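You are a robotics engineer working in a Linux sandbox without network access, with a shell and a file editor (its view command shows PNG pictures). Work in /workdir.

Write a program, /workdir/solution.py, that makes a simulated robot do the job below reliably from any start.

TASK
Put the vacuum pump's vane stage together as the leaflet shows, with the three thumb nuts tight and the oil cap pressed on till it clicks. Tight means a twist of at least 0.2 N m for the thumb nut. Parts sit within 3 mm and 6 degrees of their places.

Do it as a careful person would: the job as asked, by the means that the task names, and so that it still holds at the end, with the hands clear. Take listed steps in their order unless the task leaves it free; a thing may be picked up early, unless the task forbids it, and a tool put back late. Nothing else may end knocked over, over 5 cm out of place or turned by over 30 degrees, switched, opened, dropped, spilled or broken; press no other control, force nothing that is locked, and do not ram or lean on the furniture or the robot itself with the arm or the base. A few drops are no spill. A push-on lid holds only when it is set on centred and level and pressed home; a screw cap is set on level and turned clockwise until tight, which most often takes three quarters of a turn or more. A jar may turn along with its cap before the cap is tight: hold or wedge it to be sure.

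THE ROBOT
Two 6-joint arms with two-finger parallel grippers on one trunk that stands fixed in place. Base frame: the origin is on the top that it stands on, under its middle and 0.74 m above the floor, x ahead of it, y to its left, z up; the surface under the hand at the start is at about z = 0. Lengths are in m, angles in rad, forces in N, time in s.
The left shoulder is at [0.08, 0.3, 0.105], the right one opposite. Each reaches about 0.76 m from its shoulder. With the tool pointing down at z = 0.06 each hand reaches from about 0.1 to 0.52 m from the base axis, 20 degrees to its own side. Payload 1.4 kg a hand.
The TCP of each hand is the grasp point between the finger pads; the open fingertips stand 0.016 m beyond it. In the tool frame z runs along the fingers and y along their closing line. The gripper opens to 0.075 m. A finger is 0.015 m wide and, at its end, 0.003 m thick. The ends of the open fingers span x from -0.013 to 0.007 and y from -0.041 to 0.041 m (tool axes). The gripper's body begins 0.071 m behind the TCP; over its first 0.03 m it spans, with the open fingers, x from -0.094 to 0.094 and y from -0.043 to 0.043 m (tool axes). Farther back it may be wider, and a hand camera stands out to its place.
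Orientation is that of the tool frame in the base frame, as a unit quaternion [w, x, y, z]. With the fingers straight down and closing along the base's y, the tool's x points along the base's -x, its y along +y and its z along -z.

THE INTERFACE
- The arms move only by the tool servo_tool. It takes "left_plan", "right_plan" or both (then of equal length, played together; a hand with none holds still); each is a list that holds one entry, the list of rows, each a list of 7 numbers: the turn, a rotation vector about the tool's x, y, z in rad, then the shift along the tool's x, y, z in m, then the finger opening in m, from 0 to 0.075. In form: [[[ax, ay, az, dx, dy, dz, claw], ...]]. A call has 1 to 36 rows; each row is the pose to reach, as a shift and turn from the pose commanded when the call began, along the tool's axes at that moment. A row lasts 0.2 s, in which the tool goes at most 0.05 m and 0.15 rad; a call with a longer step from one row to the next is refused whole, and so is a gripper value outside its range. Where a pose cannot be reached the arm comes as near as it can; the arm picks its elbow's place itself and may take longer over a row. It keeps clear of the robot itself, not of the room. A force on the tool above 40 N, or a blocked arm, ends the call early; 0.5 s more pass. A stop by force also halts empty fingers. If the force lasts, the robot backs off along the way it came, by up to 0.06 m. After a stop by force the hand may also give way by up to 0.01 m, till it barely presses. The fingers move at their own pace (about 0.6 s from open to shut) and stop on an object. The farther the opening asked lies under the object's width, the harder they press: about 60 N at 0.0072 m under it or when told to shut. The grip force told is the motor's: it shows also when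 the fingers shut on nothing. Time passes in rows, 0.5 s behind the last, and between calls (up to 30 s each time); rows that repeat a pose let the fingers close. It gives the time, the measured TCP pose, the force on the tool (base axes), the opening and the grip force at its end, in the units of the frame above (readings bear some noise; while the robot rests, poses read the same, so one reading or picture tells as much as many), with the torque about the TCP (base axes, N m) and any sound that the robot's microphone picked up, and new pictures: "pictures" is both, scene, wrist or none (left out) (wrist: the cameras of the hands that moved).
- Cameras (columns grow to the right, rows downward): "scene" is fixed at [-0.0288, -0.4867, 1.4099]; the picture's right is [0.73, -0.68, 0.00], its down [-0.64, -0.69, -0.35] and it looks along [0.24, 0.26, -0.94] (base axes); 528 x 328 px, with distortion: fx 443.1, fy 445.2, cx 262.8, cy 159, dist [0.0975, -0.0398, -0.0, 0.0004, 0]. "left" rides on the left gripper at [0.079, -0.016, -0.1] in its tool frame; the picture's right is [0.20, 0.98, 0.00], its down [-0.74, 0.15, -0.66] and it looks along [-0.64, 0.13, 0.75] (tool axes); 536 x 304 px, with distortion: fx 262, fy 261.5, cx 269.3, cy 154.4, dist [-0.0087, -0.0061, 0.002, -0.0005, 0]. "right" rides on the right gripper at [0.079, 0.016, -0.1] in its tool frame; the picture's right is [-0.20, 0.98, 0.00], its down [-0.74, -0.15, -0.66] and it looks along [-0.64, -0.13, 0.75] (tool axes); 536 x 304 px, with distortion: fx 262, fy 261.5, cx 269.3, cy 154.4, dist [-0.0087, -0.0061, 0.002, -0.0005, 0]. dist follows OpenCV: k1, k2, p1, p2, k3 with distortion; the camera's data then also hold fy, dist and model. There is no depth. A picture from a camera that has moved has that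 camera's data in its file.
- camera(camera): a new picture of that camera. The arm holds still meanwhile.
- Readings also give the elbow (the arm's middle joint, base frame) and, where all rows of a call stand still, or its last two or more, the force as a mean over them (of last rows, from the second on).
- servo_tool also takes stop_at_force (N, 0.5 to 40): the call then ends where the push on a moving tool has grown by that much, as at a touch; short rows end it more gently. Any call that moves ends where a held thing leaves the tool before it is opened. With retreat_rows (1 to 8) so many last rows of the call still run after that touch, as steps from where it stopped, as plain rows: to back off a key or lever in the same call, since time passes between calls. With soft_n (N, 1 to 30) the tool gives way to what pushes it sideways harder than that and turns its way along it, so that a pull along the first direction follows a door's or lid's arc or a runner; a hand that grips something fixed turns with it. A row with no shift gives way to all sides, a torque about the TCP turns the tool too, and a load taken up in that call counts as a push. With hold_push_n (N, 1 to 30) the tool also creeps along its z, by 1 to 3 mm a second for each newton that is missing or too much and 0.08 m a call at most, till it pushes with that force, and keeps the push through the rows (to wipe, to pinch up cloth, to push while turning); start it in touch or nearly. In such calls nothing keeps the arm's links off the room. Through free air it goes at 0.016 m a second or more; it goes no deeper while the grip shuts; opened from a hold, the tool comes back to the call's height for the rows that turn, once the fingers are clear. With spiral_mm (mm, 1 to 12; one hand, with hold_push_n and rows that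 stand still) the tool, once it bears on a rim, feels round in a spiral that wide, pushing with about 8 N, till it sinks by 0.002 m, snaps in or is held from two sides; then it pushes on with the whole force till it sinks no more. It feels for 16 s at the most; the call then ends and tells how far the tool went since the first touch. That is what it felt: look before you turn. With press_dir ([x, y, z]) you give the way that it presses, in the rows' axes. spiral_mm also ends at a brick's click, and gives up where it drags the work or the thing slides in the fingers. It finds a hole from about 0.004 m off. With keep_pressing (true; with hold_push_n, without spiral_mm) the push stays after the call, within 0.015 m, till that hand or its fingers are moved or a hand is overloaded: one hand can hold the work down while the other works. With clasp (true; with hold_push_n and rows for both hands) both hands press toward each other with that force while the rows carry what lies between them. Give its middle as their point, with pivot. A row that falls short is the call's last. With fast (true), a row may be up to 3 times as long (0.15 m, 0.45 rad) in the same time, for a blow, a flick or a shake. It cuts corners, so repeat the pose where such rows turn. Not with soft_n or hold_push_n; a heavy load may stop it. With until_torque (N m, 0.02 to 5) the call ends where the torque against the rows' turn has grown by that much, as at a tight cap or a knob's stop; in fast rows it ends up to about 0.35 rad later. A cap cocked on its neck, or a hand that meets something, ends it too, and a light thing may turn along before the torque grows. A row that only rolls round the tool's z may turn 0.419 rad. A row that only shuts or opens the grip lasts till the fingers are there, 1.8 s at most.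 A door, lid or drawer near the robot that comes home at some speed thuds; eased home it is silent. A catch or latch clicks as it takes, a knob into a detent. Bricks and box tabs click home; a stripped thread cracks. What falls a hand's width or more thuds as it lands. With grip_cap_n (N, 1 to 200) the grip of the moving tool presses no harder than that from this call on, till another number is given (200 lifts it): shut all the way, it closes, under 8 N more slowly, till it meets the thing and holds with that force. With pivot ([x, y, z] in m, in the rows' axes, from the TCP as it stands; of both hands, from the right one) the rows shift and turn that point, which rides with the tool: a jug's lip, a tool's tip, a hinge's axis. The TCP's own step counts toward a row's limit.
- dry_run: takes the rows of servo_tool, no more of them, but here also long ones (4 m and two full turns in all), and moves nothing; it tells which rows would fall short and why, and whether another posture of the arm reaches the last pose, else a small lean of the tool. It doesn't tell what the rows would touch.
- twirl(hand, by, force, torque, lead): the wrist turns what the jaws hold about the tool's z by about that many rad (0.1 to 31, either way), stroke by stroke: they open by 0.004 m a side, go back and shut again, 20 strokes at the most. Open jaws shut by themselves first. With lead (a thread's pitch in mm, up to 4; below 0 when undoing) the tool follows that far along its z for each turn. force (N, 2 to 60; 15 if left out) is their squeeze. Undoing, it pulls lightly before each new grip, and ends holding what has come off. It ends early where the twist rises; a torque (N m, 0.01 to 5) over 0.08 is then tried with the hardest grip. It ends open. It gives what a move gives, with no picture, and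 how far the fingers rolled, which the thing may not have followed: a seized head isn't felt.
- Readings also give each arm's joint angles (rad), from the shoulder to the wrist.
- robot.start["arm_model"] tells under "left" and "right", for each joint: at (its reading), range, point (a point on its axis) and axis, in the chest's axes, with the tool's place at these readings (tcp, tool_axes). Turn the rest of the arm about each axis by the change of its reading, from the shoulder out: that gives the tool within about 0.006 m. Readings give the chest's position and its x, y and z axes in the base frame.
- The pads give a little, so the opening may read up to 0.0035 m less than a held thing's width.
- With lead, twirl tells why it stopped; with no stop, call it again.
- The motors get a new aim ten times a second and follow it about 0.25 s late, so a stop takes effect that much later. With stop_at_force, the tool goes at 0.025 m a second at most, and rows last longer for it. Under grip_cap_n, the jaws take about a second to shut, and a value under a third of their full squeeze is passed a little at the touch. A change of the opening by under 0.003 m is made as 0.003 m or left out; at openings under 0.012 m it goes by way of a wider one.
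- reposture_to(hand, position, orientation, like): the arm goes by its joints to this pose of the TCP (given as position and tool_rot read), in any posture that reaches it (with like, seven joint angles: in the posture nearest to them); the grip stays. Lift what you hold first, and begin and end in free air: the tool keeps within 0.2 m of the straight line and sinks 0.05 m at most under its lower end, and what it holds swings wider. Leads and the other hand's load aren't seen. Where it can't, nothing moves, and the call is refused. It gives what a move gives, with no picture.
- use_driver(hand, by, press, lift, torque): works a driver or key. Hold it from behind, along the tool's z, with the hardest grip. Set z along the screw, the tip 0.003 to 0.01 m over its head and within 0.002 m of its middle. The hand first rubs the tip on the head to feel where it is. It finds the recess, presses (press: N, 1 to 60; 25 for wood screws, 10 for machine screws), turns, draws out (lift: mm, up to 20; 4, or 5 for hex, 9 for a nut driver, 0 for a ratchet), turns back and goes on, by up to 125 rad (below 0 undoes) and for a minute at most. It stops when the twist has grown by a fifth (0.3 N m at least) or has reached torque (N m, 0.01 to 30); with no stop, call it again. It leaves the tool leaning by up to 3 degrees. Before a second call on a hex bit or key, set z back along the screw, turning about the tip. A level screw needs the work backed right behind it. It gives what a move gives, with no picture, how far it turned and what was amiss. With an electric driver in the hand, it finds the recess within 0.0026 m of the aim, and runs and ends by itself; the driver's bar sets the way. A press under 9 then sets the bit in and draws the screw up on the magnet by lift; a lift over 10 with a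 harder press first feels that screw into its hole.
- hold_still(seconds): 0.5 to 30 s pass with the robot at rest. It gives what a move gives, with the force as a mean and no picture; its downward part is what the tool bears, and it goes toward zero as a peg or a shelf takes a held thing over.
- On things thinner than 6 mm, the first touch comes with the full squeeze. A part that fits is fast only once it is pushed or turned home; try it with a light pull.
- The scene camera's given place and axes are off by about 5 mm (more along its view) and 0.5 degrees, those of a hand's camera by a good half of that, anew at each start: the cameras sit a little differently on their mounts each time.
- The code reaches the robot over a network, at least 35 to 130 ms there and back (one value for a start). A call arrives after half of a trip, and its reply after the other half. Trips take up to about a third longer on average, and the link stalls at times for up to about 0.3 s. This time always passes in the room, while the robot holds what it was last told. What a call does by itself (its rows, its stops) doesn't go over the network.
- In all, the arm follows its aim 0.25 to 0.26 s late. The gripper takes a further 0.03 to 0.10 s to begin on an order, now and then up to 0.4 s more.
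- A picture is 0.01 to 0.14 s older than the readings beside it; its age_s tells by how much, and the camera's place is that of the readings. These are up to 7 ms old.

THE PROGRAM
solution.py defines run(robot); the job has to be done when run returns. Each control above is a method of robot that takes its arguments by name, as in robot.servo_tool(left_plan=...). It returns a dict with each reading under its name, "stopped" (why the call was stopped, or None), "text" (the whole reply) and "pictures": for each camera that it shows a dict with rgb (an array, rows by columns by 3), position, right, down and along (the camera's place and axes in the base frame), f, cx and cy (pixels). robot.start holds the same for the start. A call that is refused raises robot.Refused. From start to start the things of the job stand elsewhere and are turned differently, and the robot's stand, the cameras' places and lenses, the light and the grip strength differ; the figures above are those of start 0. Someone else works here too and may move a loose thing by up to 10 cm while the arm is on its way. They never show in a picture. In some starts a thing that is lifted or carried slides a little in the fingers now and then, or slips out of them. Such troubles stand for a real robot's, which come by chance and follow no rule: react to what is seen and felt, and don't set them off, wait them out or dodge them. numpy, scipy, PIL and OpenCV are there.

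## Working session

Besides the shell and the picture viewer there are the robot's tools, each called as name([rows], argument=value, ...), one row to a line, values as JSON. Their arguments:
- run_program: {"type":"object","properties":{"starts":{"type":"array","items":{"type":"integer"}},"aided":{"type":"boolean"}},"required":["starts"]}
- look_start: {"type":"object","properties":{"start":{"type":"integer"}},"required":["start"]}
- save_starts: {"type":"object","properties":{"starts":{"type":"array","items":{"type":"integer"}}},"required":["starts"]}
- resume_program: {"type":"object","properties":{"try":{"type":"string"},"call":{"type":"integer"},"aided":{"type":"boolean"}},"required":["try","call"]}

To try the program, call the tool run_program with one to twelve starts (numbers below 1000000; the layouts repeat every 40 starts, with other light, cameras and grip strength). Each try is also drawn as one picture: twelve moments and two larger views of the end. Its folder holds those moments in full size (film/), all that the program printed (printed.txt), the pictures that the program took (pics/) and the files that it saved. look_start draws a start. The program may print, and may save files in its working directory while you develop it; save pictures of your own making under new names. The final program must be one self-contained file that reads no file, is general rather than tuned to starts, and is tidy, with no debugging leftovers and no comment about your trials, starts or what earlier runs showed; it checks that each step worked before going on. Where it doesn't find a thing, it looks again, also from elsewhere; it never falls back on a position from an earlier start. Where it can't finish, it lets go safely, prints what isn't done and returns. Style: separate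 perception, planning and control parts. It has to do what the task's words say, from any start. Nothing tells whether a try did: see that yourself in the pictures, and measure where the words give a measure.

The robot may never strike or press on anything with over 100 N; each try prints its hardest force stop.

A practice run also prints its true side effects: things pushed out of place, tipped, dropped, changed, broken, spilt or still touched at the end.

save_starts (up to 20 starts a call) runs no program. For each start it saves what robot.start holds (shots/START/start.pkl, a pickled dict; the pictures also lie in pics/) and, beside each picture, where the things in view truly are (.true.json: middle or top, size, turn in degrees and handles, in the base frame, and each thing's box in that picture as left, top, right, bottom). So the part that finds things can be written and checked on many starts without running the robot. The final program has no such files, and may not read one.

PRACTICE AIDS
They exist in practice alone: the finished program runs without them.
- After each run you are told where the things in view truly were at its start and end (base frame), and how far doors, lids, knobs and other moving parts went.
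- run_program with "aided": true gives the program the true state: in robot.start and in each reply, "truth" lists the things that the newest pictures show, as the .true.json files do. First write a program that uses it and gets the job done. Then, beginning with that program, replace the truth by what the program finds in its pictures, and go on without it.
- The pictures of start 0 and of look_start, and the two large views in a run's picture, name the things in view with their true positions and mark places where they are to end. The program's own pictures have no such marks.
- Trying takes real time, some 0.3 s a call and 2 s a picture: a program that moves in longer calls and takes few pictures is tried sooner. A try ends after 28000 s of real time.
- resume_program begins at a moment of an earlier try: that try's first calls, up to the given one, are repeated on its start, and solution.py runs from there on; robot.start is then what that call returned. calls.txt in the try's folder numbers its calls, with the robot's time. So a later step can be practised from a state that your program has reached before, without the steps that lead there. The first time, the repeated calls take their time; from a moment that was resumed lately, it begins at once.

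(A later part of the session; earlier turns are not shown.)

run_program(starts=[601,602,604,606,608,610,612,615,620,624,628,638], aided=true)

```text
start 601: the program ran to its end; ended at 2933 s after 884 calls; force stops 0; side effects: none; picture: runs/060_start601/film.png
truly, at the start (base frame, m): dowel pin middle [0.38, 0.132, 0.021], turned -90.0 degrees; slotted rotor middle [0.568, -0.001, 0.014], turned -143.0 degrees; stator ring middle [0.266, 0.148, 0.014], turned -156.0 degrees; vane middle [0.23, -0.383, 0.018], turned 0.0 degrees; vane middle [0.23, -0.421, 0.018], turned 0.0 degrees; vane middle [0.23, -0.459, 0.018], turned 0.0 degrees; vane middle [0.23, -0.497, 0.018], turned 0.0 degrees; end cover middle [0.342, -0.426, 0.016], turned 174.0 degrees; thumb nut middle [0.092, -0.459, 0.011], turned 121.0 degrees; thumb nut middle [0.192, -0.133, 0.011], turned -104.0 degrees; thumb nut middle [0.36, -0.008, 0.011], turned 19.0 degrees; oil cap middle [0.297, -0.055, 0.008], turned 24.0 degrees; oil can middle [0.66, 0.3, 0.093], turned -75.0 degrees
truly, at the end (base frame, m): slotted rotor middle [0.305, -0.167, 0.08], turned 138.0 degrees; stator ring middle [0.266, 0.148, 0.014], turned -156.0 degrees; end cover middle [0.342, -0.426, 0.016], turned 174.0 degrees; thumb nut middle [0.192, -0.133, 0.011], turned -104.0 degrees; thumb nut middle [0.36, -0.008, 0.011], turned 19.0 degrees; oil cap middle [0.297, -0.055, 0.008], turned 24.0 degrees; leaflet middle [0.58, -0.357, 0.133], turned -101.0 degrees
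dowel pin: it slipped out of the fingers
rotor: it slipped out of the fingers
rotor: the fingers missed it
rotor: it is not where it seemed to be
rotor: it is not where it seemed to be
rotor: it is not where it seemed to be
rotor: it is not where it seemed to be
rotor: it is not where it seemed to be
rotor: it is not where it seemed to be
rotor: it is not where it seemed to be
rotor: it is not where it seemed to be
rotor: it is not where it seemed to be
rotor: it slipped out of the fingers
rotor: it is not where it seemed to be
rotor: it is not where it seemed to be
rotor: it is not where it seemed to be
rotor: it is not where it seemed to be
^^^^^^^^^^^^^^^^^^^^^^^^^^^^
  File "solution.py", line 2026, in persist
    raise Impasse(f"{name}: giving up")
<run_path>.Impasse: rotor: giving up

Not done: 1 x rotor, 1 x stator ring, 4 x vane, 1 x end cover, 3 x thumb nut, 1 x oil cap.

start 602: the program ran to its end; ended at 1900 s after 798 calls; force stops 0; side effects: none; picture: runs/060_start602/film.png
truly, at the start (base frame, m): dowel pin middle [0.38, 0.332, 0.021], turned -90.0 degrees; dowel pin middle [0.38, 0.288, 0.021], turned -90.0 degrees; slotted rotor middle [0.174, 0.453, 0.014], turned -105.0 degrees; stator ring middle [0.207, 0.23, 0.014], turned 164.0 degrees; vane middle [0.23, -0.183, 0.018], turned 0.0 degrees; vane middle [0.23, -0.221, 0.018], turned 0.0 degrees; vane middle [0.23, -0.259, 0.018], turned 0.0 degrees; vane middle [0.23, -0.297, 0.018], turned 0.0 degrees; end cover middle [0.31, -0.408, 0.016], turned 86.0 degrees; thumb nut middle [0.077, -0.081, 0.011], turned -102.0 degrees; thumb nut middle [0.183, -0.004, 0.011], turned 142.0 degrees; thumb nut middle [0.283, -0.17, 0.011], turned -129.0 degrees; oil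 cap middle [0.43, -0.085, 0.008], turned 7.0 degrees; leaflet middle [0.59, -0.14, 0.133], turned -88.0 degrees; oil can middle [0.66, 0.5, 0.093], turned -75.0 degrees; parts bin middle [0.62, -0.58, 0.063], turned -92.0 degrees
truly, at the end (base frame, m): stator ring middle [0.309, 0.0, 0.066], turned -90.0 degrees; end cover middle [0.295, -0.008, 0.096], turned 150.0 degrees; thumb nut middle [0.277, 0.041, 0.099], turned 133.0 degrees; thumb nut middle [0.277, -0.041, 0.099], turned 158.0 degrees; thumb nut middle [0.347, 0.0, 0.099], turned 19.0 degrees; oil cap middle [0.3, 0.0, 0.11], turned -4.0 degrees
rotor: it slipped out of the fingers
stator ring: it slipped out of the fingers
vane: it slipped out of the fingers
vane: there is no way to grip it
end cover: it slipped out of the fingers
thumb nut: it slipped out of the fingers
thumb nut: it slipped out of the fingers
thumb nut: no grip on it is left to try
The vane stage is together, the nuts are tight and the cap is on.

start 604: the program ran to its end; ended at 2624 s after 842 calls; force stops 0; side effects: vp vane1 on the floor; pump bench parts bin was pushed out of place; pump bench parts bin was dropped, not set down; picture: runs/060_start604/film.png
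truly, at the start (base frame, m): slotted rotor middle [0.276, 0.612, 0.014], turned -15.0 degrees; stator ring middle [0.103, 0.479, 0.014], turned 43.0 degrees; end cover middle [0.369, -0.067, 0.016], turned 143.0 degrees; thumb nut middle [0.315, 0.458, 0.011], turned -125.0 degrees; thumb nut middle [0.354, 0.037, 0.011], turned 70.0 degrees; thumb nut middle [0.22, -0.077, 0.011], turned 10.0 degrees; oil cap middle [0.441, 0.332, 0.008], turned -73.0 degrees; parts bin middle [0.62, -0.28, 0.063], turned -92.0 degrees; leaflet middle [0.612, 0.07, 0.133], turned -96.0 degrees
truly, at the end (base frame, m): slotted rotor middle [0.329, 0.264, 0.079], turned 99.0 degrees; stator ring middle [0.103, 0.479, 0.014], turned 43.0 degrees; end cover middle [0.29, -0.261, 0.016], turned 127.0 degrees; thumb nut middle [0.273, -0.069, 0.013], turned 51.0 degrees; thumb nut middle [0.22, -0.077, 0.011], turned 10.0 degrees; oil cap middle [0.412, 0.353, 0.008], turned -17.0 degrees; leaflet middle [0.588, 0.417, 0.133], turned -115.0 degrees
dowel pin: it slipped out of the fingers
rotor: it slipped out of the fingers
rotor: the fingers missed it
rotor: the fingers missed it
rotor: it is not where it seemed to be
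rotor: the fingers missed it
rotor: it is not where it seemed to be
rotor: it is not where it seemed to be
rotor: it is not where it seemed to be
rotor: it is not where it seemed to be
rotor: it is not where it seemed to be
rotor: it is not where it seemed to be
rotor: no grip on it is left to try
rotor: no grip on it is left to try
rotor: the fingers missed it
rotor: no grip on it is left to try
rotor: no grip on it is left to try
^^^^^^^^^^^^^^^^^^^^^^^^^^^^
  File "solution.py", line 2026, in persist
    raise Impasse(f"{name}: giving up")
<run_path>.Impasse: rotor: giving up

Not done: 1 x rotor, 1 x stator ring, 4 x vane, 1 x end cover, 3 x thumb nut, 1 x oil cap.

start 606: the program ran to its end; ended at 2425 s after 1132 calls; force stops 0; side effects: none; picture: runs/060_start606/film.png
truly, at the start (base frame, m): dowel pin middle [0.38, 0.332, 0.021], turned -90.0 degrees; dowel pin middle [0.38, 0.288, 0.021], turned -90.0 degrees; slotted rotor middle [0.263, 0.456, 0.014], turned 41.0 degrees; stator ring middle [0.258, 0.258, 0.014], turned 65.0 degrees; vane middle [0.23, -0.183, 0.018], turned 0.0 degrees; vane middle [0.23, -0.221, 0.018], turned 0.0 degrees; vane middle [0.23, -0.259, 0.018], turned 0.0 degrees; vane middle [0.23, -0.297, 0.018], turned 0.0 degrees; end cover middle [0.37, -0.274, 0.016], turned 170.0 degrees; thumb nut middle [0.337, -0.135, 0.011], turned -29.0 degrees; thumb nut middle [0.116, -0.095, 0.011], turned 81.0 degrees; thumb nut middle [0.331, -0.39, 0.011], turned -6.0 degrees; oil cap middle [0.431, 0.019, 0.008], turned 156.0 degrees; leaflet middle [0.59, -0.207, 0.133], turned -89.0 degrees; oil can middle [0.66, 0.5, 0.093], turned -75.0 degrees; parts bin middle [0.62, -0.58, 0.063], turned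 -92.0 degrees
truly, at the end (base frame, m): dowel pin middle [0.323, -0.04, 0.057], turned -77.0 degrees; stator ring middle [0.309, 0.0, 0.066], turned -90.0 degrees; end cover middle [0.296, -0.008, 0.096], turned 150.0 degrees; thumb nut middle [0.347, 0.0, 0.099], turned 105.0 degrees; thumb nut middle [0.277, 0.041, 0.099], turned -151.0 degrees; oil cap middle [0.3, 0.0, 0.11], turned -171.0 degrees
vane: it slipped out of the fingers
vane: it slipped out of the fingers
vane: it slipped out of the fingers
vane: it slipped out of the fingers
end cover: it slipped out of the fingers
thumb nut: it slipped out of the fingers
thumb nut: it slipped out of the fingers
thumb nut: it is not where it seemed to be
thumb nut: it is not in its place
thumb nut: the fingers do not get to it
thumb nut: the fingers do not get to it
thumb nut: the fingers do not get to it
thumb nut: it slipped out of the fingers
The vane stage is together, the nuts are tight and the cap is on.

start 608: the program ran to its end; ended at 2352 s after 1095 calls; force stops 0; side effects: none; picture: runs/060_start608/film.png
truly, at the start (base frame, m): slotted rotor middle [0.503, 0.503, 0.014], turned -44.0 degrees; stator ring middle [0.218, 0.383, 0.014], turned 77.0 degrees; end cover middle [0.119, 0.126, 0.016], turned 121.0 degrees; thumb nut middle [0.378, 0.037, 0.011], turned 50.0 degrees; thumb nut middle [0.305, -0.037, 0.011], turned -14.0 degrees; thumb nut middle [0.438, 0.199, 0.011], turned 92.0 degrees; oil cap middle [0.245, 0.593, 0.008], turned 108.0 degrees; parts bin middle [0.62, -0.38, 0.063], turned -92.0 degrees; leaflet middle [0.57, -0.06, 0.133], turned -96.0 degrees
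truly, at the end (base frame, m): dowel pin middle [0.323, 0.159, 0.057], turned 169.0 degrees; stator ring middle [0.309, 0.2, 0.066], turned -90.0 degrees; end cover middle [0.31, 0.201, 0.095], turned -90.0 degrees; thumb nut middle [0.277, 0.159, 0.099], turned -123.0 degrees; thumb nut middle [0.347, 0.2, 0.099], turned -27.0 degrees; thumb nut middle [0.277, 0.241, 0.099], turned 111.0 degrees; oil cap middle [0.3, 0.201, 0.11], turned 91.0 degrees
dowel pin: it slipped out of the fingers
dowel pin: it slipped out of the fingers
dowel pin: it does not go in
rotor: the fingers do not get to it
vane: it slipped out of the fingers
end cover: it slipped out of the fingers
thumb nut: it slipped out of the fingers
thumb nut: it does not go in
The vane stage is together, the nuts are tight and the cap is on.

start 610: the program ran to its end; ended at 2156 s after 957 calls; force stops 0; side effects: none; picture: runs/060_start610/film.png
truly, at the start (base frame, m): dowel pin middle [0.38, 0.332, 0.021], turned -90.0 degrees; dowel pin middle [0.38, 0.288, 0.021], turned -90.0 degrees; stator ring middle [0.132, -0.109, 0.014], turned -56.0 degrees; end cover middle [0.357, -0.324, 0.016], turned 172.0 degrees; thumb nut middle [0.446, 0.012, 0.011], turned 88.0 degrees; thumb nut middle [0.176, 0.039, 0.011], turned -175.0 degrees; thumb nut middle [0.441, -0.066, 0.011], turned -95.0 degrees; oil cap middle [0.372, 0.178, 0.008], turned 14.0 degrees; leaflet middle [0.615, -0.166, 0.133], turned -95.0 degrees; oil can middle [0.66, 0.5, 0.093], turned -75.0 degrees; parts bin middle [0.62, -0.58, 0.063], turned -92.0 degrees
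truly, at the end (base frame, m): stator ring middle [0.309, 0.0, 0.066], turned 90.0 degrees; end cover middle [0.296, -0.008, 0.095], turned 150.0 degrees; thumb nut middle [0.347, 0.0, 0.099], turned -77.0 degrees; thumb nut middle [0.277, -0.041, 0.099], turned -140.0 degrees; thumb nut middle [0.277, 0.041, 0.099], turned -59.0 degrees; oil cap middle [0.3, 0.001, 0.11], turned -79.0 degrees
stator ring: it slipped out of the fingers
vane: it slipped out of the fingers
vane: it slipped out of the fingers
thumb nut: it is not where it seemed to be
thumb nut: it slipped out of the fingers
thumb nut: it slipped out of the fingers
thumb nut: it slipped out of the fingers
The vane stage is together, the nuts are tight and the cap is on.

start 612: the program ran to its end; ended at 2490 s after 1021 calls; force stops 1, the hardest at 74 N; side effects: pump bench parts bin was pushed out of place; picture: runs/060_start612/film.png
truly, at the start (base frame, m): dowel pin middle [0.38, 0.632, 0.021], turned -90.0 degrees; dowel pin middle [0.38, 0.588, 0.021], turned -90.0 degrees; slotted rotor middle [0.301, 0.463, 0.014], turned 69.0 degrees; stator ring middle [0.424, 0.246, 0.014], turned -77.0 degrees; end cover middle [0.339, -0.1, 0.016], turned -148.0 degrees; thumb nut middle [0.294, 0.162, 0.011], turned -83.0 degrees; thumb nut middle [0.165, 0.383, 0.011], turned -115.0 degrees; thumb nut middle [0.103, 0.04, 0.011], turned -172.0 degrees; oil cap middle [0.067, 0.506, 0.008], turned -96.0 degrees; parts bin middle [0.62, -0.28, 0.063], turned -92.0 degrees; leaflet middle [0.625, 0.073, 0.133], turned -90.0 degrees
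truly, at the end (base frame, m): dowel pin middle [0.323, 0.341, 0.057], turned 15.0 degrees; stator ring middle [0.309, 0.3, 0.066], turned -90.0 degrees; end cover middle [0.31, 0.3, 0.095], turned -90.0 degrees; thumb nut middle [0.347, 0.3, 0.099], turned -156.0 degrees; thumb nut middle [0.277, 0.259, 0.099], turned -81.0 degrees; thumb nut middle [0.277, 0.341, 0.099], turned 54.0 degrees; oil cap middle [0.3, 0.3, 0.11], turned -112.0 degrees
dowel pin: it slipped out of the fingers
dowel pin: it slipped out of the fingers
dowel pin: it does not go in
dowel pin: it does not go in
dowel pin: it does not go in
dowel pin: it does not go in
stator ring: it slipped out of the fingers
vane: it slipped out of the fingers
vane: no grip on it is left to try
vane: the fingers missed it
vane: no grip on it is left to try
vane: no grip on it is left to try
vane: it is not where it seemed to be
vane: no grip on it is left to try
vane: the fingers do not get to it
vane: the fingers do not get to it
end cover: it slipped out of the fingers
The vane stage is together, the nuts are tight and the cap is on.

start 615: the program ran to its end; ended at 1731 s after 695 calls; force stops 0; side effects: none; picture: runs/060_start615/film.png
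truly, at the start (base frame, m): dowel pin middle [0.38, 0.232, 0.021], turned -90.0 degrees; dowel pin middle [0.38, 0.188, 0.021], turned -90.0 degrees; slotted rotor middle [0.241, 0.167, 0.014], turned -34.0 degrees; stator ring middle [0.445, 0.028, 0.014], turned 21.0 degrees; end cover middle [0.333, -0.379, 0.016], turned 37.0 degrees; thumb nut middle [0.303, 0.07, 0.011], turned 20.0 degrees; thumb nut middle [0.251, 0.013, 0.011], turned -127.0 degrees; thumb nut middle [0.174, -0.026, 0.011], turned -141.0 degrees; oil cap middle [0.465, -0.139, 0.008], turned -6.0 degrees; leaflet middle [0.618, -0.306, 0.133], turned -88.0 degrees; oil can middle [0.66, 0.4, 0.093], turned -75.0 degrees
truly, at the end (base frame, m): stator ring middle [0.309, -0.1, 0.066], turned -90.0 degrees; end cover middle [0.295, -0.108, 0.096], turned 150.0 degrees; thumb nut middle [0.347, -0.1, 0.099], turned -126.0 degrees; thumb nut middle [0.277, -0.059, 0.099], turned 176.0 degrees; thumb nut middle [0.277, -0.141, 0.099], turned -43.0 degrees; oil cap middle [0.3, -0.1, 0.11], turned -19.0 degrees; leaflet middle [0.618, -0.306, 0.133], turned -88.0 degrees
dowel pin: it slipped out of the fingers
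vane: it slipped out of the fingers
vane: it slipped out of the fingers
end cover: it slipped out of the fingers
thumb nut: it slipped out of the fingers
thumb nut: it does not go in
The vane stage is together, the nuts are tight and the cap is on.

start 620: the program ran to its end; ended at 1017 s after 416 calls; force stops 0; side effects: pump bench parts bin was pushed out of place; picture: runs/060_start620/film.png
truly, at the start (base frame, m): dowel pin middle [0.38, 0.432, 0.021], turned -90.0 degrees; dowel pin middle [0.38, 0.388, 0.021], turned -90.0 degrees; slotted rotor middle [0.412, 0.516, 0.014], turned -1.0 degrees; stator ring middle [0.149, 0.072, 0.014], turned 169.0 degrees; vane middle [0.23, -0.083, 0.018], turned 0.0 degrees; vane middle [0.23, -0.121, 0.018], turned 0.0 degrees; vane middle [0.23, -0.159, 0.018], turned 0.0 degrees; vane middle [0.23, -0.197, 0.018], turned 0.0 degrees; end cover middle [0.342, -0.16, 0.016], turned -4.0 degrees; thumb nut middle [0.141, -0.177, 0.011], turned -18.0 degrees; thumb nut middle [0.194, -0.019, 0.011], turned -92.0 degrees; thumb nut middle [0.324, -0.035, 0.011], turned 150.0 degrees; oil cap middle [0.308, 0.489, 0.008], turned 104.0 degrees; leaflet middle [0.585, -0.164, 0.133], turned -82.0 degrees; parts bin middle [0.62, -0.48, 0.063], turned -92.0 degrees; oil can middle [0.66, 0.6, 0.093], turned -75.0 degrees
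truly, at the end (base frame, m): slotted rotor middle [0.297, 0.1, 0.066], turned 179.0 degrees; stator ring middle [0.31, 0.1, 0.066], turned -90.0 degrees; vane middle [0.472, 0.004, 0.003], turned 3.0 degrees; end cover middle [0.342, -0.16, 0.016], turned -4.0 degrees; thumb nut middle [0.141, -0.177, 0.011], turned -18.0 degrees; thumb nut middle [0.194, -0.019, 0.011], turned -92.0 degrees; thumb nut middle [0.324, -0.035, 0.011], turned 150.0 degrees
dowel pin: it slipped out of the fingers
vane: it slipped out of the fingers
vane: it slipped out of the fingers
vane: the fingers missed it
vane: it is not where it seemed to be
vane: the fingers missed it
vane: it is not where it seemed to be
vane: there is no way to grip it
vane: there is no way to grip it
vane: there is no way to grip it
vane: there is no way to grip it
vane: there is no way to grip it
vane: there is no way to grip it
vane: there is no way to grip it
vane: there is no way to grip it
vane: there is no way to grip it
vane: there is no way to grip it
vane: there is no way to grip it
vane: there is no way to grip it
~^^^^^^^^^^^^^^^^^^^^^^^^^^^^
  File "solution.py", line 2026, in persist
    raise Impasse(f"{name}: giving up")
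<run_path>.Impasse: vane: giving up

Not done: 1 x vane, 1 x end cover, 3 x thumb nut, 1 x oil cap.

start 624: the program ran to its end; ended at 2014 s after 806 calls; force stops 0; side effects: none; picture: runs/060_start624/film.png
truly, at the start (base frame, m): dowel pin middle [0.38, 0.232, 0.021], turned -90.0 degrees; dowel pin middle [0.38, 0.188, 0.021], turned -90.0 degrees; slotted rotor middle [0.165, -0.019, 0.014], turned 152.0 degrees; stator ring middle [0.431, 0.063, 0.014], turned -79.0 degrees; vane middle [0.23, -0.283, 0.018], turned 0.0 degrees; vane middle [0.23, -0.321, 0.018], turned 0.0 degrees; vane middle [0.23, -0.359, 0.018], turned 0.0 degrees; vane middle [0.23, -0.397, 0.018], turned 0.0 degrees; end cover middle [0.367, -0.397, 0.016], turned -170.0 degrees; thumb nut middle [0.154, -0.214, 0.011], turned -121.0 degrees; thumb nut middle [0.165, -0.161, 0.011], turned 6.0 degrees; thumb nut middle [0.427, -0.057, 0.011], turned 9.0 degrees; oil cap middle [0.193, -0.089, 0.008], turned -112.0 degrees; leaflet middle [0.555, -0.301, 0.133], turned -91.0 degrees; oil can middle [0.66, 0.4, 0.093], turned -75.0 degrees
truly, at the end (base frame, m): stator ring middle [0.309, -0.1, 0.066], turned -90.0 degrees; end cover middle [0.295, -0.108, 0.095], turned 150.0 degrees; thumb nut middle [0.277, -0.059, 0.099], turned 42.0 degrees; thumb nut middle [0.347, -0.1, 0.099], turned -46.0 degrees; thumb nut middle [0.277, -0.141, 0.099], turned 96.0 degrees; oil cap middle [0.3, -0.1, 0.11], turned -66.0 degrees; leaflet middle [0.555, -0.301, 0.133], turned -91.0 degrees
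dowel pin: it slipped out of the fingers
dowel pin: it does not go in
rotor: it is not where it seemed to be
vane: it slipped out of the fingers
vane: it slipped out of the fingers
thumb nut: it slipped out of the fingers
oil cap: it slipped out of the fingers
oil cap: it does not go in
The vane stage is together, the nuts are tight and the cap is on.

start 628: the program ran to its end; ended at 1798 s after 732 calls; force stops 0; side effects: none; picture: runs/060_start628/film.png
truly, at the start (base frame, m): dowel pin middle [0.38, 0.332, 0.021], turned -90.0 degrees; dowel pin middle [0.38, 0.288, 0.021], turned -90.0 degrees; slotted rotor middle [0.512, 0.276, 0.014], turned -34.0 degrees; stator ring middle [0.18, -0.099, 0.014], turned 29.0 degrees; vane middle [0.23, -0.183, 0.018], turned 0.0 degrees; vane middle [0.23, -0.221, 0.018], turned 0.0 degrees; vane middle [0.23, -0.259, 0.018], turned 0.0 degrees; vane middle [0.23, -0.297, 0.018], turned 0.0 degrees; end cover middle [0.358, -0.38, 0.016], turned 97.0 degrees; thumb nut middle [0.325, -0.13, 0.011], turned -157.0 degrees; thumb nut middle [0.448, -0.102, 0.011], turned 15.0 degrees; oil cap middle [0.308, 0.166, 0.008], turned 147.0 degrees; leaflet middle [0.615, -0.206, 0.133], turned -97.0 degrees; oil can middle [0.66, 0.5, 0.093], turned -75.0 degrees; parts bin middle [0.62, -0.58, 0.063], turned -92.0 degrees
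truly, at the end (base frame, m): dowel pin middle [0.323, 0.041, 0.057], turned 134.0 degrees; stator ring middle [0.309, 0.001, 0.066], turned -90.0 degrees; end cover middle [0.295, -0.008, 0.095], turned 150.0 degrees; thumb nut middle [0.277, -0.041, 0.099], turned 60.0 degrees; oil cap middle [0.3, 0.001, 0.11], turned -116.0 degrees
rotor: it slipped out of the fingers
stator ring: it slipped out of the fingers
vane: it slipped out of the fingers
end cover: it slipped out of the fingers
thumb nut: it is not where it seemed to be
oil cap: it slipped out of the fingers
The vane stage is together, the nuts are tight and the cap is on.

start 638: the program ran to its end; ended at 1836 s after 717 calls; force stops 0; side effects: none; picture: runs/060_start638/film.png
truly, at the start (base frame, m): dowel pin middle [0.38, 0.232, 0.021], turned -90.0 degrees; dowel pin middle [0.38, 0.188, 0.021], turned -90.0 degrees; slotted rotor middle [0.155, 0.148, 0.014], turned -131.0 degrees; stator ring middle [0.421, 0.051, 0.014], turned 0.0 degrees; vane middle [0.23, -0.283, 0.018], turned 0.0 degrees; vane middle [0.23, -0.321, 0.018], turned 0.0 degrees; vane middle [0.23, -0.359, 0.018], turned 0.0 degrees; vane middle [0.23, -0.397, 0.018], turned 0.0 degrees; end cover middle [0.368, -0.35, 0.016], turned -84.0 degrees; thumb nut middle [0.351, -0.238, 0.011], turned -43.0 degrees; thumb nut middle [0.444, -0.183, 0.011], turned 130.0 degrees; thumb nut middle [0.411, -0.126, 0.011], turned -135.0 degrees; oil cap middle [0.174, 0.076, 0.008], turned -86.0 degrees; leaflet middle [0.601, -0.323, 0.133], turned -91.0 degrees; oil can middle [0.66, 0.4, 0.093], turned -75.0 degrees
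truly, at the end (base frame, m): stator ring middle [0.309, -0.1, 0.066], turned -90.0 degrees; end cover middle [0.295, -0.091, 0.096], turned 30.0 degrees; thumb nut middle [0.277, -0.141, 0.099], turned 62.0 degrees; thumb nut middle [0.347, -0.1, 0.099], turned 81.0 degrees; thumb nut middle [0.277, -0.059, 0.099], turned -29.0 degrees; oil cap middle [0.3, -0.099, 0.11], turned -159.0 degrees; leaflet middle [0.601, -0.323, 0.133], turned -91.0 degrees
dowel pin: it slipped out of the fingers
dowel pin: it is not where it seemed to be
rotor: it slipped out of the fingers
rotor: it is not where it seemed to be
vane: it slipped out of the fingers
thumb nut: it slipped out of the fingers
oil cap: it slipped out of the fingers
The vane stage is together, the nuts are tight and the cap is on.
```

```bash
cd /workdir && for s in 604 612 620; do echo == $s; grep -n "FORCED\|TRUTH\|TROUBLE\|stopped in\|found\|fish out\|phantom" runs/060_start$s/trace.txt | cut -d: -f2- | sed 's/servo_tool//' | cut -c1-210 | grep -v "torque grew" | head -75; done
```

```text
== 604
[8] found leaflet 0.99 396 [587.6  65.5 132.5] [-0.  0.  1.] -7
[8] found end cover 0.82 472 [374.4 -54.4  15.5] [ 0. -0.  1.] 112
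[8] found vane rack 0.89 286 [237.1  56.5   6.2] [ 0. -0.  1.] -2
[8] found thumb nut 0.91 102 [360.8  31.8  11. ] [0. 0. 1.] 0
[8] found thumb nut 0.86 106 [223.8 -79.8  11. ] [0. 0. 1.] 0
[12] found pin rack 0.93 190 [403.7 604.1   7.4] [-0.  0.  1.] 0
[14] found pump base 0.88 895 [323.8 296.7  51.5] [ 0. -0.  1.] 0
[14] found thumb nut 0.81 94 [339.4 453.9  11. ] [-0.  0.  1.] 0
[14] found oil cap 0.74 90 [464.1 328.5   8. ] [-0.  0.  1.] 0
[18] found stator ring 0.8 752 [128.7 478.2  14. ] [ 0. -0.  1.] 133
[18] found rotor 0.87 286 [303.2 608.8  14. ] [-0. -0.  1.] 74
[28]    left rows 11 t 84.4 gap 0.0 F [0.9, 0.0, 0.4] M [0.01, -0.02, -0.05] stopped in row 11 (left hand): the held thing left the tool; the commanded pose is now the measured one {'stopped in row 11 (left han
[28] TROUBLE it slipped out of the fingers
[34] found dowel pin 0.83 116 [360.6 341.8  59.8] [-0.44 -0.9   0.06] -26
[108] FORCED DROP rotor 11 [296.48 304.47 111.12]
[110] TRUTH [([0.329, 0.264, 0.079], 138, 99.0)]
[110] TROUBLE it slipped out of the fingers
[117] found rotor 0.76 426 [248.9  97.1  27.3] [-1.    0.01  0.  ] -53
[121] phantom
[127] found rotor 0.72 480 [413.8 586.3  24.2] [-1.  0.  0.] -25
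[128] phantom
[130] found rotor 0.73 536 [293.  380.4  42.5] [-0.   -0.96  0.27] 72
[132] phantom
[136] found rotor 0.7 418 [307.4 219.1  32.7] [0.01 0.99 0.17] -138
[138] phantom
[141] found rotor 0.72 246 [401.3 610.4  26. ] [-1.    0.03  0.  ] -87
[143] found rotor 0.75 484 [374.6 375.2  24.1] [-1.    0.01 -0.02] -99
[147] phantom
[155] found rotor 0.73 218 [400.9 611.5  26. ] [-1.    0.03  0.  ] -87
[157] found rotor 0.73 486 [374.5 376.   24.8] [-1.    0.   -0.02] -99
[161] phantom
[167] found rotor 0.83 398 [257.3 106.2  26.2] [-1.    0.03  0.  ] -96
[169] found rotor 0.78 390 [255.1 103.9  24. ] [-1.    0.01 -0.  ] -62
[171] phantom
[177] found rotor 0.85 356 [258.1 107.8  24.2] [-1.  0. -0.] -20
[179] found rotor 0.76 396 [254.9 103.8  24. ] [-1.    0.01 -0.  ] -61
[181] phantom
[185] found rotor 0.74 496 [247.   63.1  27.9] [-1.    0.04 -0.01] -9
[187] phantom
[190] found rotor 0.74 346 [286.5 373.6  35.8] [-0.01 -0.99  0.13] 76
[198] found rotor 0.68 342 [ 30.5 -16.   24. ] [-1.    0.05 -0.  ] -75
[206] found rotor 0.69 516 [38.  18.  24.9] [-1.    0.04  0.01] -35
[208] phantom
[211] found rotor 0.77 228 [403.9 602.2  26. ] [-1.    0.04 -0.  ] -93
[215] found rotor 0.71 508 [405.1 585.4  26.8] [-1.    0.01 -0.01] -105
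[219] phantom
[224] found rotor 0.85 314 [259.1 104.5  26. ] [-1.    0.02 -0.  ] -44
[226] found rotor 0.76 414 [254.3 107.8  24. ] [-1.    0.02 -0.  ] -74
[228] phantom
[230] found rotor 0.63 524 [343.1 248.7  79.4] [-0.53  0.84 -0.15] -123
[232] phantom
[234] found rotor 0.72 272 [249.3  72.1  25.8] [-1.   -0.01  0.01] -53
[236] phantom
[240] found rotor 0.79 298 [259.   64.7  24.9] [-1.   -0.03  0.01] -10
[244] found rotor 0.73 582 [254.1  66.1  26.6] [-1.    0.01 -0.  ] -85
[246] phantom
[250] found rotor 0.72 542 [257.4  88.6  24.3] [-1.    0.02  0.01] -15
[254] phantom
[256] found rotor 0.76 316 [356.6 374.9  43.5] [-0.01 -0.99  0.11] 21
[258] found rotor 0.78 406 [359.5 371.4  29.7] [ 0.01  1.   -0.06] -105
[259] phantom
[269] found rotor 0.77 264 [255.2  12.5  24.1] [-1.    0.01  0.  ] -21
[271] found rotor 0.86 352 [240.3  61.7  24.2] [-1.    0.01  0.  ] -18
[273] phantom
[275] found rotor 0.72 388 [235.1 151.6  24. ] [-0.99  0.12 -0.  ] -75
[279] phantom
[281] found rotor 0.61 452 [246.3  24.6  26.4] [-1.   -0.09  0.  ] -80
[283] phantom
[285] found rotor 0.61 150 [374.  323.6  77.9] [-0.8   0.59  0.11] -104
[297] found rotor 0.83 428 [251.4  42.   24.3] [-1.    0.02  0.  ] -67
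[299] found rotor 0.78 456 [248.9   7.6  24. ] [-1.    0.03 -0.01] -83
[301] phantom
[305] found rotor 0.77 450 [253.1  47.9  26. ] [-1.    0.03  0.  ] -90
[310] fish out rotor left [250.  51.  26.] [ -2.74  -1.51 -90.51 -18.94   1.39  34.48]
[315] TROUBLE the fingers missed it
== 612
[8] found leaflet 0.99 336 [641.5  85.5 132.5] [-0.  0.  1.] -3
[8] found stator ring 0.82 692 [425.5 246.8  14. ] [-0. -0.  1.] 13
[8] found end cover 0.84 432 [337.  -85.4  15.5] [ 0. -0.  1.] 62
[8] found thumb nut 0.89 94 [100.4  39.   11. ] [0. 0. 1.] 0
[10] found vane rack 0.9 314 [226.3  53.6   6.3] [ 0. -0.  1.] -1
[10] found pin rack 0.96 216 [382.5 604.1   7.4] [-0. -0.  1.] 179
[10] found thumb nut 0.9 108 [291.6 156.6  11. ] [-0.  0.  1.] 0
[12] found pump base 0.9 862 [300.4 293.6  51.5] [ 0. -0.  1.] -1
[12] found thumb nut 0.9 90 [165.8 378.5  11. ] [0. 0. 1.] 0
[16] found rotor 0.9 410 [303.4 457.3  14. ] [ 0. -0.  1.] 68
[16] found oil cap 0.77 84 [ 69.3 503.8   8. ] [ 0. -0.  1.] 0
[24] FORCED DROP dowel pin 6 [379.04 447.3  139.13]
[26] TRUTH [([0.442, 0.428, 0.004], 90, -131.0)]
[26] TROUBLE it slipped out of the fingers
[29] found dowel pin 0.81 132 [362.4 298.2   4. ] [-0.01 -1.    0.  ] -1
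[33] phantom
[37] found dowel pin 1.22 84 [445.  423.1   3.9] [-0.74  0.67 -0.  ] -132
[66] FORCED DROP dowel pin 2 [425.58 404.99  70.16]
[68] TRUTH [([0.439, 0.412, 0.004], 90, -124.0)]
[68] TROUBLE it slipped out of the fingers
[71] found dowel pin 1.11 108 [440.  406.5   3.9] [-0.82  0.57 -0.  ] -125
[151] TROUBLE it does not go in
[203] TROUBLE it does not go in
[240] TROUBLE it does not go in
[303] TROUBLE it does not go in
[363] FORCED DROP stator ring 3 [454.2  227.27 189.26]
[365] TRUTH [([0.429, 0.248, 0.014], 0, -77.0)]
[365] TROUBLE it slipped out of the fingers
[368] found stator ring 0.84 987 [433.7 252.3  15.3] [-0.01 -0.03  1.  ] 14
[418] FORCED DROP vane 8 [314.59 300.55 130.8 ]
[420] TRUTH [([0.312, 0.279, 0.083], 91, 0.0)]
[420] TROUBLE it slipped out of the fingers
[425] found vane 0.98 100 [315.7 282.1  82.5] [ 0.02 -1.    0.01] 2
[454] TROUBLE no grip on it is left to try
[468] TROUBLE the fingers missed it
[500] TROUBLE no grip on it is left to try
[509]    left rows 30 t 1117.7 gap 0.0312 F [0.8, -0.8, 0.7] M [0.02, 0.04, -0.01] stopped in row 13 (left hand): the held thing left the tool; the commanded pose is now the measured one {'stopped in row 13 (le
[511] TROUBLE no grip on it is left to try
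[530]    right rows 24 t 1164.2 gap 0.0312 F [-0.9, 1.6, 2.2] M [-0.13, 0.08, -0.13] stopped in row 22 (right hand): the force on the tool passed its limit at 74 N (the readings are from after the stop); the co
[538] TROUBLE it is not where it seemed to be
[541] found vane 0.97 114 [437.5 128.8   7.7] [-0.76 -0.66 -0.  ] 41
[549] TROUBLE no grip on it is left to try
[581] TROUBLE the fingers do not get to it
[594] TROUBLE the fingers do not get to it
[626] FORCED DROP end cover 5 [360.38  67.42 117.67]
[628] TRUTH [([0.365, 0.019, 0.016], 0, -161.0)]
[628] TROUBLE it slipped out of the fingers
[633] found end cover 0.78 762 [374.2  37.1  15.5] [-0.  0.  1.] 49
[667]    left rows 2 t 1475.5 gap 0.0245 F [-0.1, -0.1, 3.0] M [0.08, -0.02, 0.05] stopped in row 2 (left hand): it sank and bears again, or is held from two sides; the commanded pose is now the measured one {'
[780]    left rows 2 t 1798.6 gap 0.0247 F [1.1, -1.1, 3.5] M [-0.02, 0.21, -0.06] stopped in row 2 (left hand): it sank and bears again, or is held from two sides; the commanded pose is now the measured one {'
[1014]    left rows 2 t 2477.3 gap 0.0206 F [-0.5, 0.2, 5.5] M [0.01, 0.04, -0.01] stopped in row 2 (left hand): it sank and bears again, or is held from two sides; the commanded pose is now the measured one {'
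== 620
[8] found pump base 0.81 730 [295.8 103.   51.5] [-0. -0.  1.] 1
[8] found leaflet 1.0 306 [ 578.7 -151.3  132.5] [-0.  0.  1.] 9
[8] found stator ring 0.84 658 [143.2  73.6  14. ] [ 0. -0.  1.] -100
[8] found thumb nut 0.88 88 [189.5 -17.6  11. ] [-0.  0.  1.] 0
[10] found end cover 0.79 496 [ 336.6 -162.9   15.5] [0. 0. 1.] 85
[10] found vane rack 0.9 296 [ 224.3 -140.7    6.2] [0. 0. 1.] 180
[10] found thumb nut 0.88 110 [ 133.8 -177.8   11. ] [ 0. -0.  1.] 0
[10] found thumb nut 0.87 106 [319.2 -38.9  11. ] [-0. -0.  1.] 0
[16] found rotor 0.87 292 [417.9 511.2  14. ] [-0. -0.  1.] -2
[20] found pin rack 0.91 228 [387.  411.9   7.4] [-0. -0.  1.] 179
[20] found oil cap 0.74 92 [316.3 490.8   8. ] [-0.  0.  1.] 0
[46] FORCED DROP dowel pin 4 [408.84 333.2  170.94]
[48] TRUTH [([0.433, 0.285, 0.004], 90, -167.0), ([0.323, 0.14, 0.057], 1, 44.0)]
[48] TROUBLE it slipped out of the fingers
[51] found dowel pin 1.3 92 [437.5 280.9   3.9] [-0.23  0.97 -0.  ] -167
[110] FORCED DROP vane 9 [274.93 105.54 121.7 ]
[112] TRUTH [([0.453, 0.006, 0.003], 90, 21.0)]
[112] TROUBLE it slipped out of the fingers
[117] found vane 0.89 66 [455.4   3.4   2.8] [-0.39  0.92  0.  ] -157
[161] FORCED DROP vane 10 [307.22 112.6  133.49]
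[163] TRUTH [([0.453, 0.006, 0.003], 90, 21.0), ([0.433, 0.086, 0.003], 90, 26.0)]
[163] TROUBLE it slipped out of the fingers
[166] found vane 0.93 92 [437.9  87.3   2.8] [-0.45  0.89  0.  ] -154
[199] fish out vane right [458.   6.   3.] [ -9.53  -7.22 137.59   9.2   16.02  19.18]
[205] TROUBLE the fingers missed it
[208] TROUBLE it is not where it seemed to be
[227] found vane 0.87 100 [322.3 100.6  96.1] [ 0.01 -0.02  1.  ] 0
[228] phantom
[245] found vane 0.88 52 [470.1   2.3   3.3] [-0.05  1.    0.03] -176
[261] found vane 0.81 78 [467.3   2.4   2.8] [ 0.08 -1.    0.  ] 4
[273] found vane 0.66 32 [302.3 494.2  29.6] [-0.06  0.01  1.  ] 82
[288] found vane 0.61 32 [320.6 496.3  28.2] [-0.03 -0.03  1.  ] 131
[298] found vane 0.8 80 [ 566.9 -602.5    7.7] [-0.65  0.76  0.  ] -49
[300] found vane 0.68 126 [ 558.1 -554.6   13.5] [-0.  0.  1.] 8
[302] phantom
[304] found vane 0.71 122 [ 564.5 -599.2    7.7] [ 0.28 -0.96  0.  ] 106
[306] phantom
[310] found vane 0.72 72 [ 573.  -610.6    2.8] [-0.99  0.14  0.  ] -98
[314] found vane 0.71 112 [ 569.8 -614.3    7.7] [-0.29  0.96  0.  ] -73
[316] phantom
[326] found vane 0.69 44 [194.3 -16.5  13.5] [-0.  0.  1.] -1
[336] found vane 0.73 54 [ 479.5 -538.8   13.5] [-0. -0.  1.] 152
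[338] found vane 0.93 136 [ 449.9 -386.5    7.7] [-0.05  1.    0.  ] -87
[343] fish out vane right [ 450. -391.    8.] [  -1.92   -1.42 -102.35  -28.69    7.36   15.73]
[357] TROUBLE the fingers missed it
[360] TROUBLE it is not where it seemed to be
[363] found vane 0.91 124 [ 476.1 -342.1    7.7] [-0.4  -0.92 -0.  ] 67
[364] phantom
[367] found vane 0.64 94 [ 346.1 -175.8   25.3] [-1.    0.08  0.01] -96
[369] phantom
[375] found vane 0.73 154 [ 486.3 -236.1   13.5] [-0.  0.  1.] 28
[377] phantom
[379] found vane 0.83 126 [ 510.  -252.8   14.8] [ 0.05 -0.05  1.  ] 129
[381] phantom
[383] found vane 0.64 98 [ 501.7 -198.1   13.5] [-0.  0.  1.] 36
[385] phantom
[391] found vane 0.61 110 [ 637.8 -391.5   13.5] [ 0. -0.  1.] 8
[391] TROUBLE there is no way to grip it
[394] TROUBLE there is no way to grip it
[396] TROUBLE there is no way to grip it
[398] TROUBLE there is no way to grip it
[400] TROUBLE there is no way to grip it
[402] TROUBLE there is no way to grip it
[404] TROUBLE there is no way to grip it
[406] TROUBLE there is no way to grip it
[408] TROUBLE there is no way to grip it
[410] TROUBLE there is no way to grip it
[412] TROUBLE there is no way to grip it
[414] TROUBLE there is no way to grip it
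```

View /workdir/runs/060_start604/film.png

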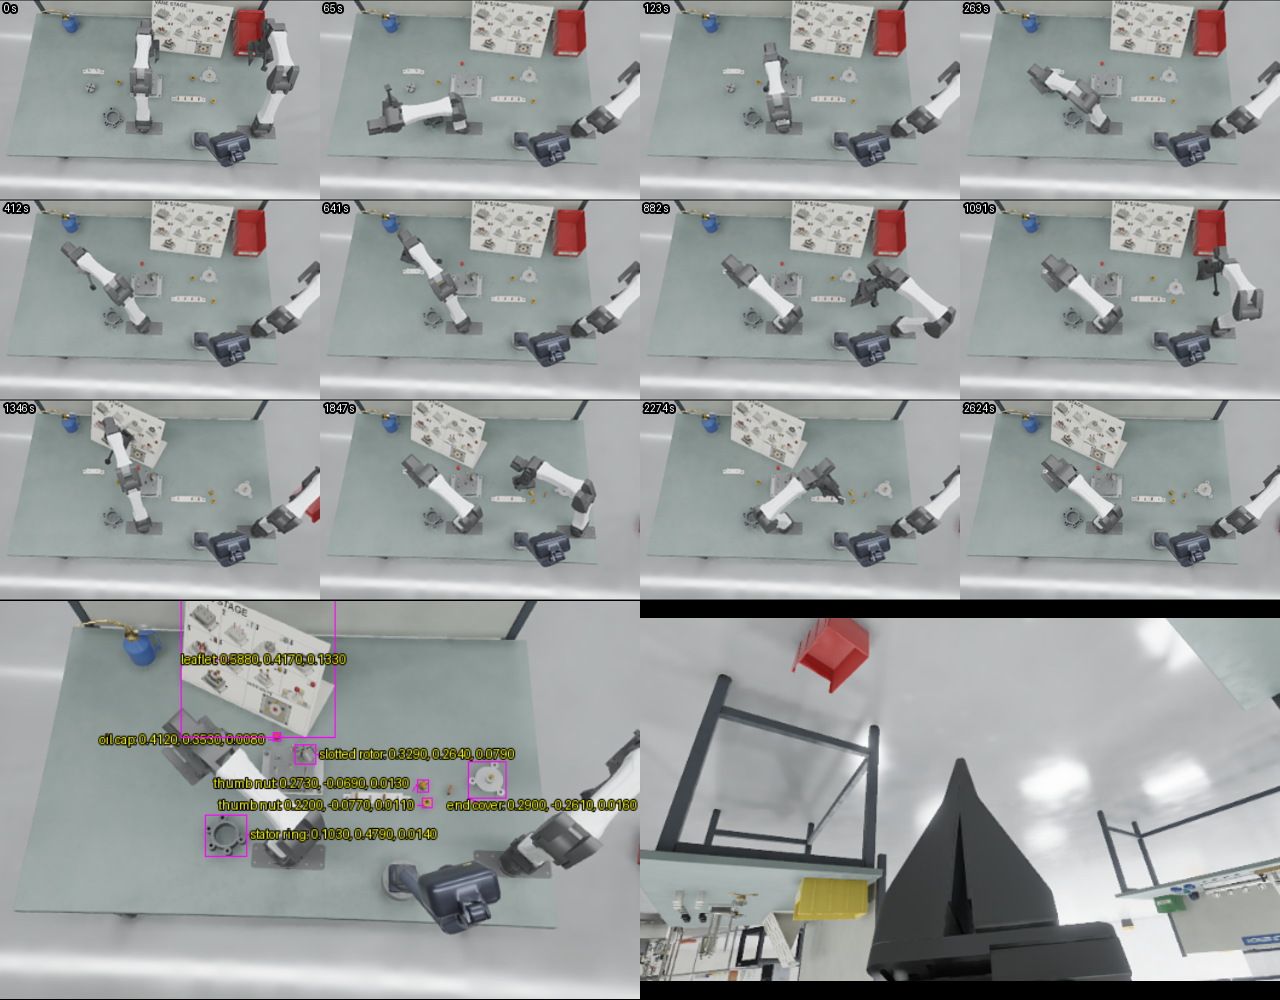

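```bash
cd /workdir && grep -n "FORCED\|TRUTH\|TROUBLE\|stopped in\|found\|fish out\|MOVED\|] grip" runs/060_start604/trace.txt | cut -d: -f2- | sed 's/servo_tool//' | cut -c1-150 | awk -F'[][]' '$2>315' | head -60; grep "see pump\|see leaflet" runs/060_start604/trace.txt | awk '{c=$0; for(i=1;i<=NF;i++) if($i=="chi" && $(i+1)>25) print c}' | head -20
```

```text
[320] fish out rotor left [249.  51.  26.] [ -4.83  -5.06 -91.07  -0.01   2.14  33.87]
[325] TROUBLE the fingers missed it
[328] MOVED rotor
[328] TROUBLE it is not where it seemed to be
[332] found rotor 0.77 418 [250.8  96.3  25.9] [-1.    0.02 -0.  ] -88
[337] fish out rotor left [251.  99.  26.] [-10.12 -13.56 -92.8  -19.16   5.37  31.67]
[342] TROUBLE the fingers missed it
[349] fish out rotor right [250. 100.  26.] [ 21.89 -11.14  85.59   1.57  -5.93  32.71]
[369] MOVED rotor
[369] TROUBLE it is not where it seemed to be
[376] found rotor 0.64 248 [ 555.9 -271.4   26. ] [ 0.11  0.99 -0.  ] -140
[386] found rotor 0.72 418 [450.6  81.   26. ] [-0.7   0.71  0.  ] -92
[415] found rotor 0.79 380 [255.9  79.   26. ] [-1.    0.03  0.  ] -45
[417] found rotor 0.78 396 [250.3  45.7  24.1] [-1.    0.03  0.  ] -18
[423] found rotor 0.76 430 [254.8  93.3  26. ] [-1.    0.03  0.  ] -47
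[429] found rotor 0.69 328 [553.3 354.5  26.1] [-0.49 -0.87 -0.  ] -25
[433] found rotor 0.71 610 [650.1 506.4  24. ] [-0.78  0.63 -0.01] -104
[439] found rotor 0.72 232 [624.4 533.3  25.9] [-0.09 -1.   -0.  ] -1
[449] found rotor 0.79 286 [256.8 104.8  25.2] [-1.    0.08  0.03] -38
[451] found rotor 0.79 408 [252.2 101.2  25.8] [-1.    0.01 -0.  ] -76
[455] found rotor 0.68 440 [345.6 255.8  75.5] [-0.58  0.81 -0.07] -127
[459] found rotor 0.79 326 [245.7  74.8  24.5] [-1.    0.02  0.  ] -76
[467] found rotor 0.65 326 [ 448.7 -515.    26. ] [-0.33  0.94 -0.  ] -117
[469] found rotor 0.66 524 [ 473.  -479.9   24.2] [-0.52  0.86  0.  ] -76
[473] found rotor 0.68 566 [ 325.6 -609.5   25.8] [-0.97  0.22 -0.  ] -52
[480] found rotor 0.7 328 [293.1 347.   78.3] [-0.02 -0.98  0.21] 70
[486] found rotor 0.64 414 [ 305.6 -514.5   26. ] [ 0.  1. -0.] -132
[488] found rotor 0.66 468 [ 314.6 -723.8   25.9] [-0.98  0.21 -0.  ] -55
[496] found rotor 0.81 416 [249.7   4.1  25.1] [-1.    0.03  0.01] -33
[498] found rotor 0.82 536 [245.1  45.2  24.3] [-1.    0.02 -0.  ] -74
[504] found rotor 0.65 300 [238.3  23.4  24.3] [-1.   -0.03 -0.01] -76
[509] fish out rotor right [239.  29.  24.] [ 8.32 -9.47 86.57 -0.3  -3.45 34.2 ]
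[527] MOVED rotor
[527] TROUBLE it is not where it seemed to be
[534] found rotor 0.74 344 [240.   76.2  26. ] [-1.    0.02 -0.  ] -47
[543] found rotor 0.69 322 [237.1  42.3  24.1] [-1. -0.  0.] -67
[546] MOVED rotor
[546] TROUBLE it is not where it seemed to be
[549] found rotor 0.7 356 [241.2  33.7  24.4] [-1.  0.  0.] -21
[552] found rotor 0.69 438 [234.4  27.3  26. ] [-0.99  0.1  -0.05] -86
[564] found rotor 0.83 422 [356.2 209.5  36.4] [-0.04 -0.97 -0.24] 68
[578] found rotor 0.77 296 [255.5  21.4  24.2] [-1.   -0.02  0.  ] -16
[580] found rotor 0.83 474 [248.6  63.6  24.3] [-1.    0.03  0.  ] -22
[586] found rotor 0.73 492 [240.8  33.7  24.6] [-1.   -0.02  0.  ] -65
[590] MOVED rotor
[590] TROUBLE it is not where it seemed to be
[593] found rotor 0.77 522 [238.5  31.4  24.4] [-1.    0.01  0.  ] -75
[607] found rotor 0.71 434 [371.7 267.8  61.5] [-0.65  0.76 -0.01] -143
[619] found rotor 0.78 312 [256.4  20.   26. ] [-1.   -0.01  0.  ] -92
[621] found rotor 0.84 446 [245.5  59.8  24.5] [-1.    0.02  0.  ] -16
[629] found rotor 0.78 258 [254.9  61.6  26. ] [-1.    0.02 -0.  ] -48
[633] found rotor 0.74 522 [252.5  65.6  26.3] [-1.    0.03  0.  ] -86
[639] found rotor 0.81 352 [250.   51.7  25.6] [-1.    0.04 -0.  ] -54
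[643] grip rotor left yaw -3 pitch 52 -38 52 aside 0.0 open 59 room 2 0.03
[646] MOVED rotor
[646] TROUBLE it is not where it seemed to be
[650] found rotor 0.77 516 [249.7  13.1  33. ] [-1.    0.03 -0.02] -25
[654] found rotor 0.74 570 [248.7  55.1  26.2] [-1.    0.01  0.  ] -92
[676] found rotor 0.8 330 [253.1  17.7  45.1] [-0.99  0.02  0.12] -41
[678] found rotor 0.82 434 [248.8  67.5  26.8] [-1.    0.03  0.01] -36
[171]      see pump base sup 0.85 len  735 chi  42.9 [-0.1  0.1 -0.1  1.6 -1.5 -1.5]
[181]      see pump base sup 0.87 len  727 chi  26.9 [-0.   0.1 -0.1  1.2 -1.3 -0.7]
[228]      see pump base sup 0.86 len  754 chi  27.4 [-0.   0.1 -0.1  1.2 -1.3 -0.8]
[269]      see leaflet   sup 0.81 len  368 chi 111.4 [ 1.8 -3.2 -0.5  2.   5.6 31. ]
[303]      see pump base sup 0.88 len  216 chi  33.8 [ 0.1 -0.  -0.  -0.9  1.   0.9]
[353]      see pump base sup 0.30 len  682 chi  31.5 [ 0.2 -0.8  0.7 -3.8  0.7  5.6]
[512]      see pump base sup 0.28 len  358 chi  40.5 [ 0.2 -0.5  0.8 -1.5 -0.7  3.8]
[513]      see pump base sup 0.57 len  326 chi 163.2 [-1.6 -1.6  2.1 -2.3 -0.2  5.2]
[543]      see pump base sup 0.28 len  478 chi  25.4 [ 0.  -0.6  1.6 -6.4  2.4  1.7]
[596]      see pump base sup 0.31 len  750 chi  34.9 [-0.3 -0.6  1.6 -6.3  0.5 -2.7]
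[660]      see pump base sup 0.77 len 1002 chi  61.4 [ 0.1  0.2  0.   1.7 -1.1 -1.4]
[706]      see pump base sup 0.86 len  687 chi  32.7 [ 0.   0.  -0.   1.2 -1.  -1.1]
```

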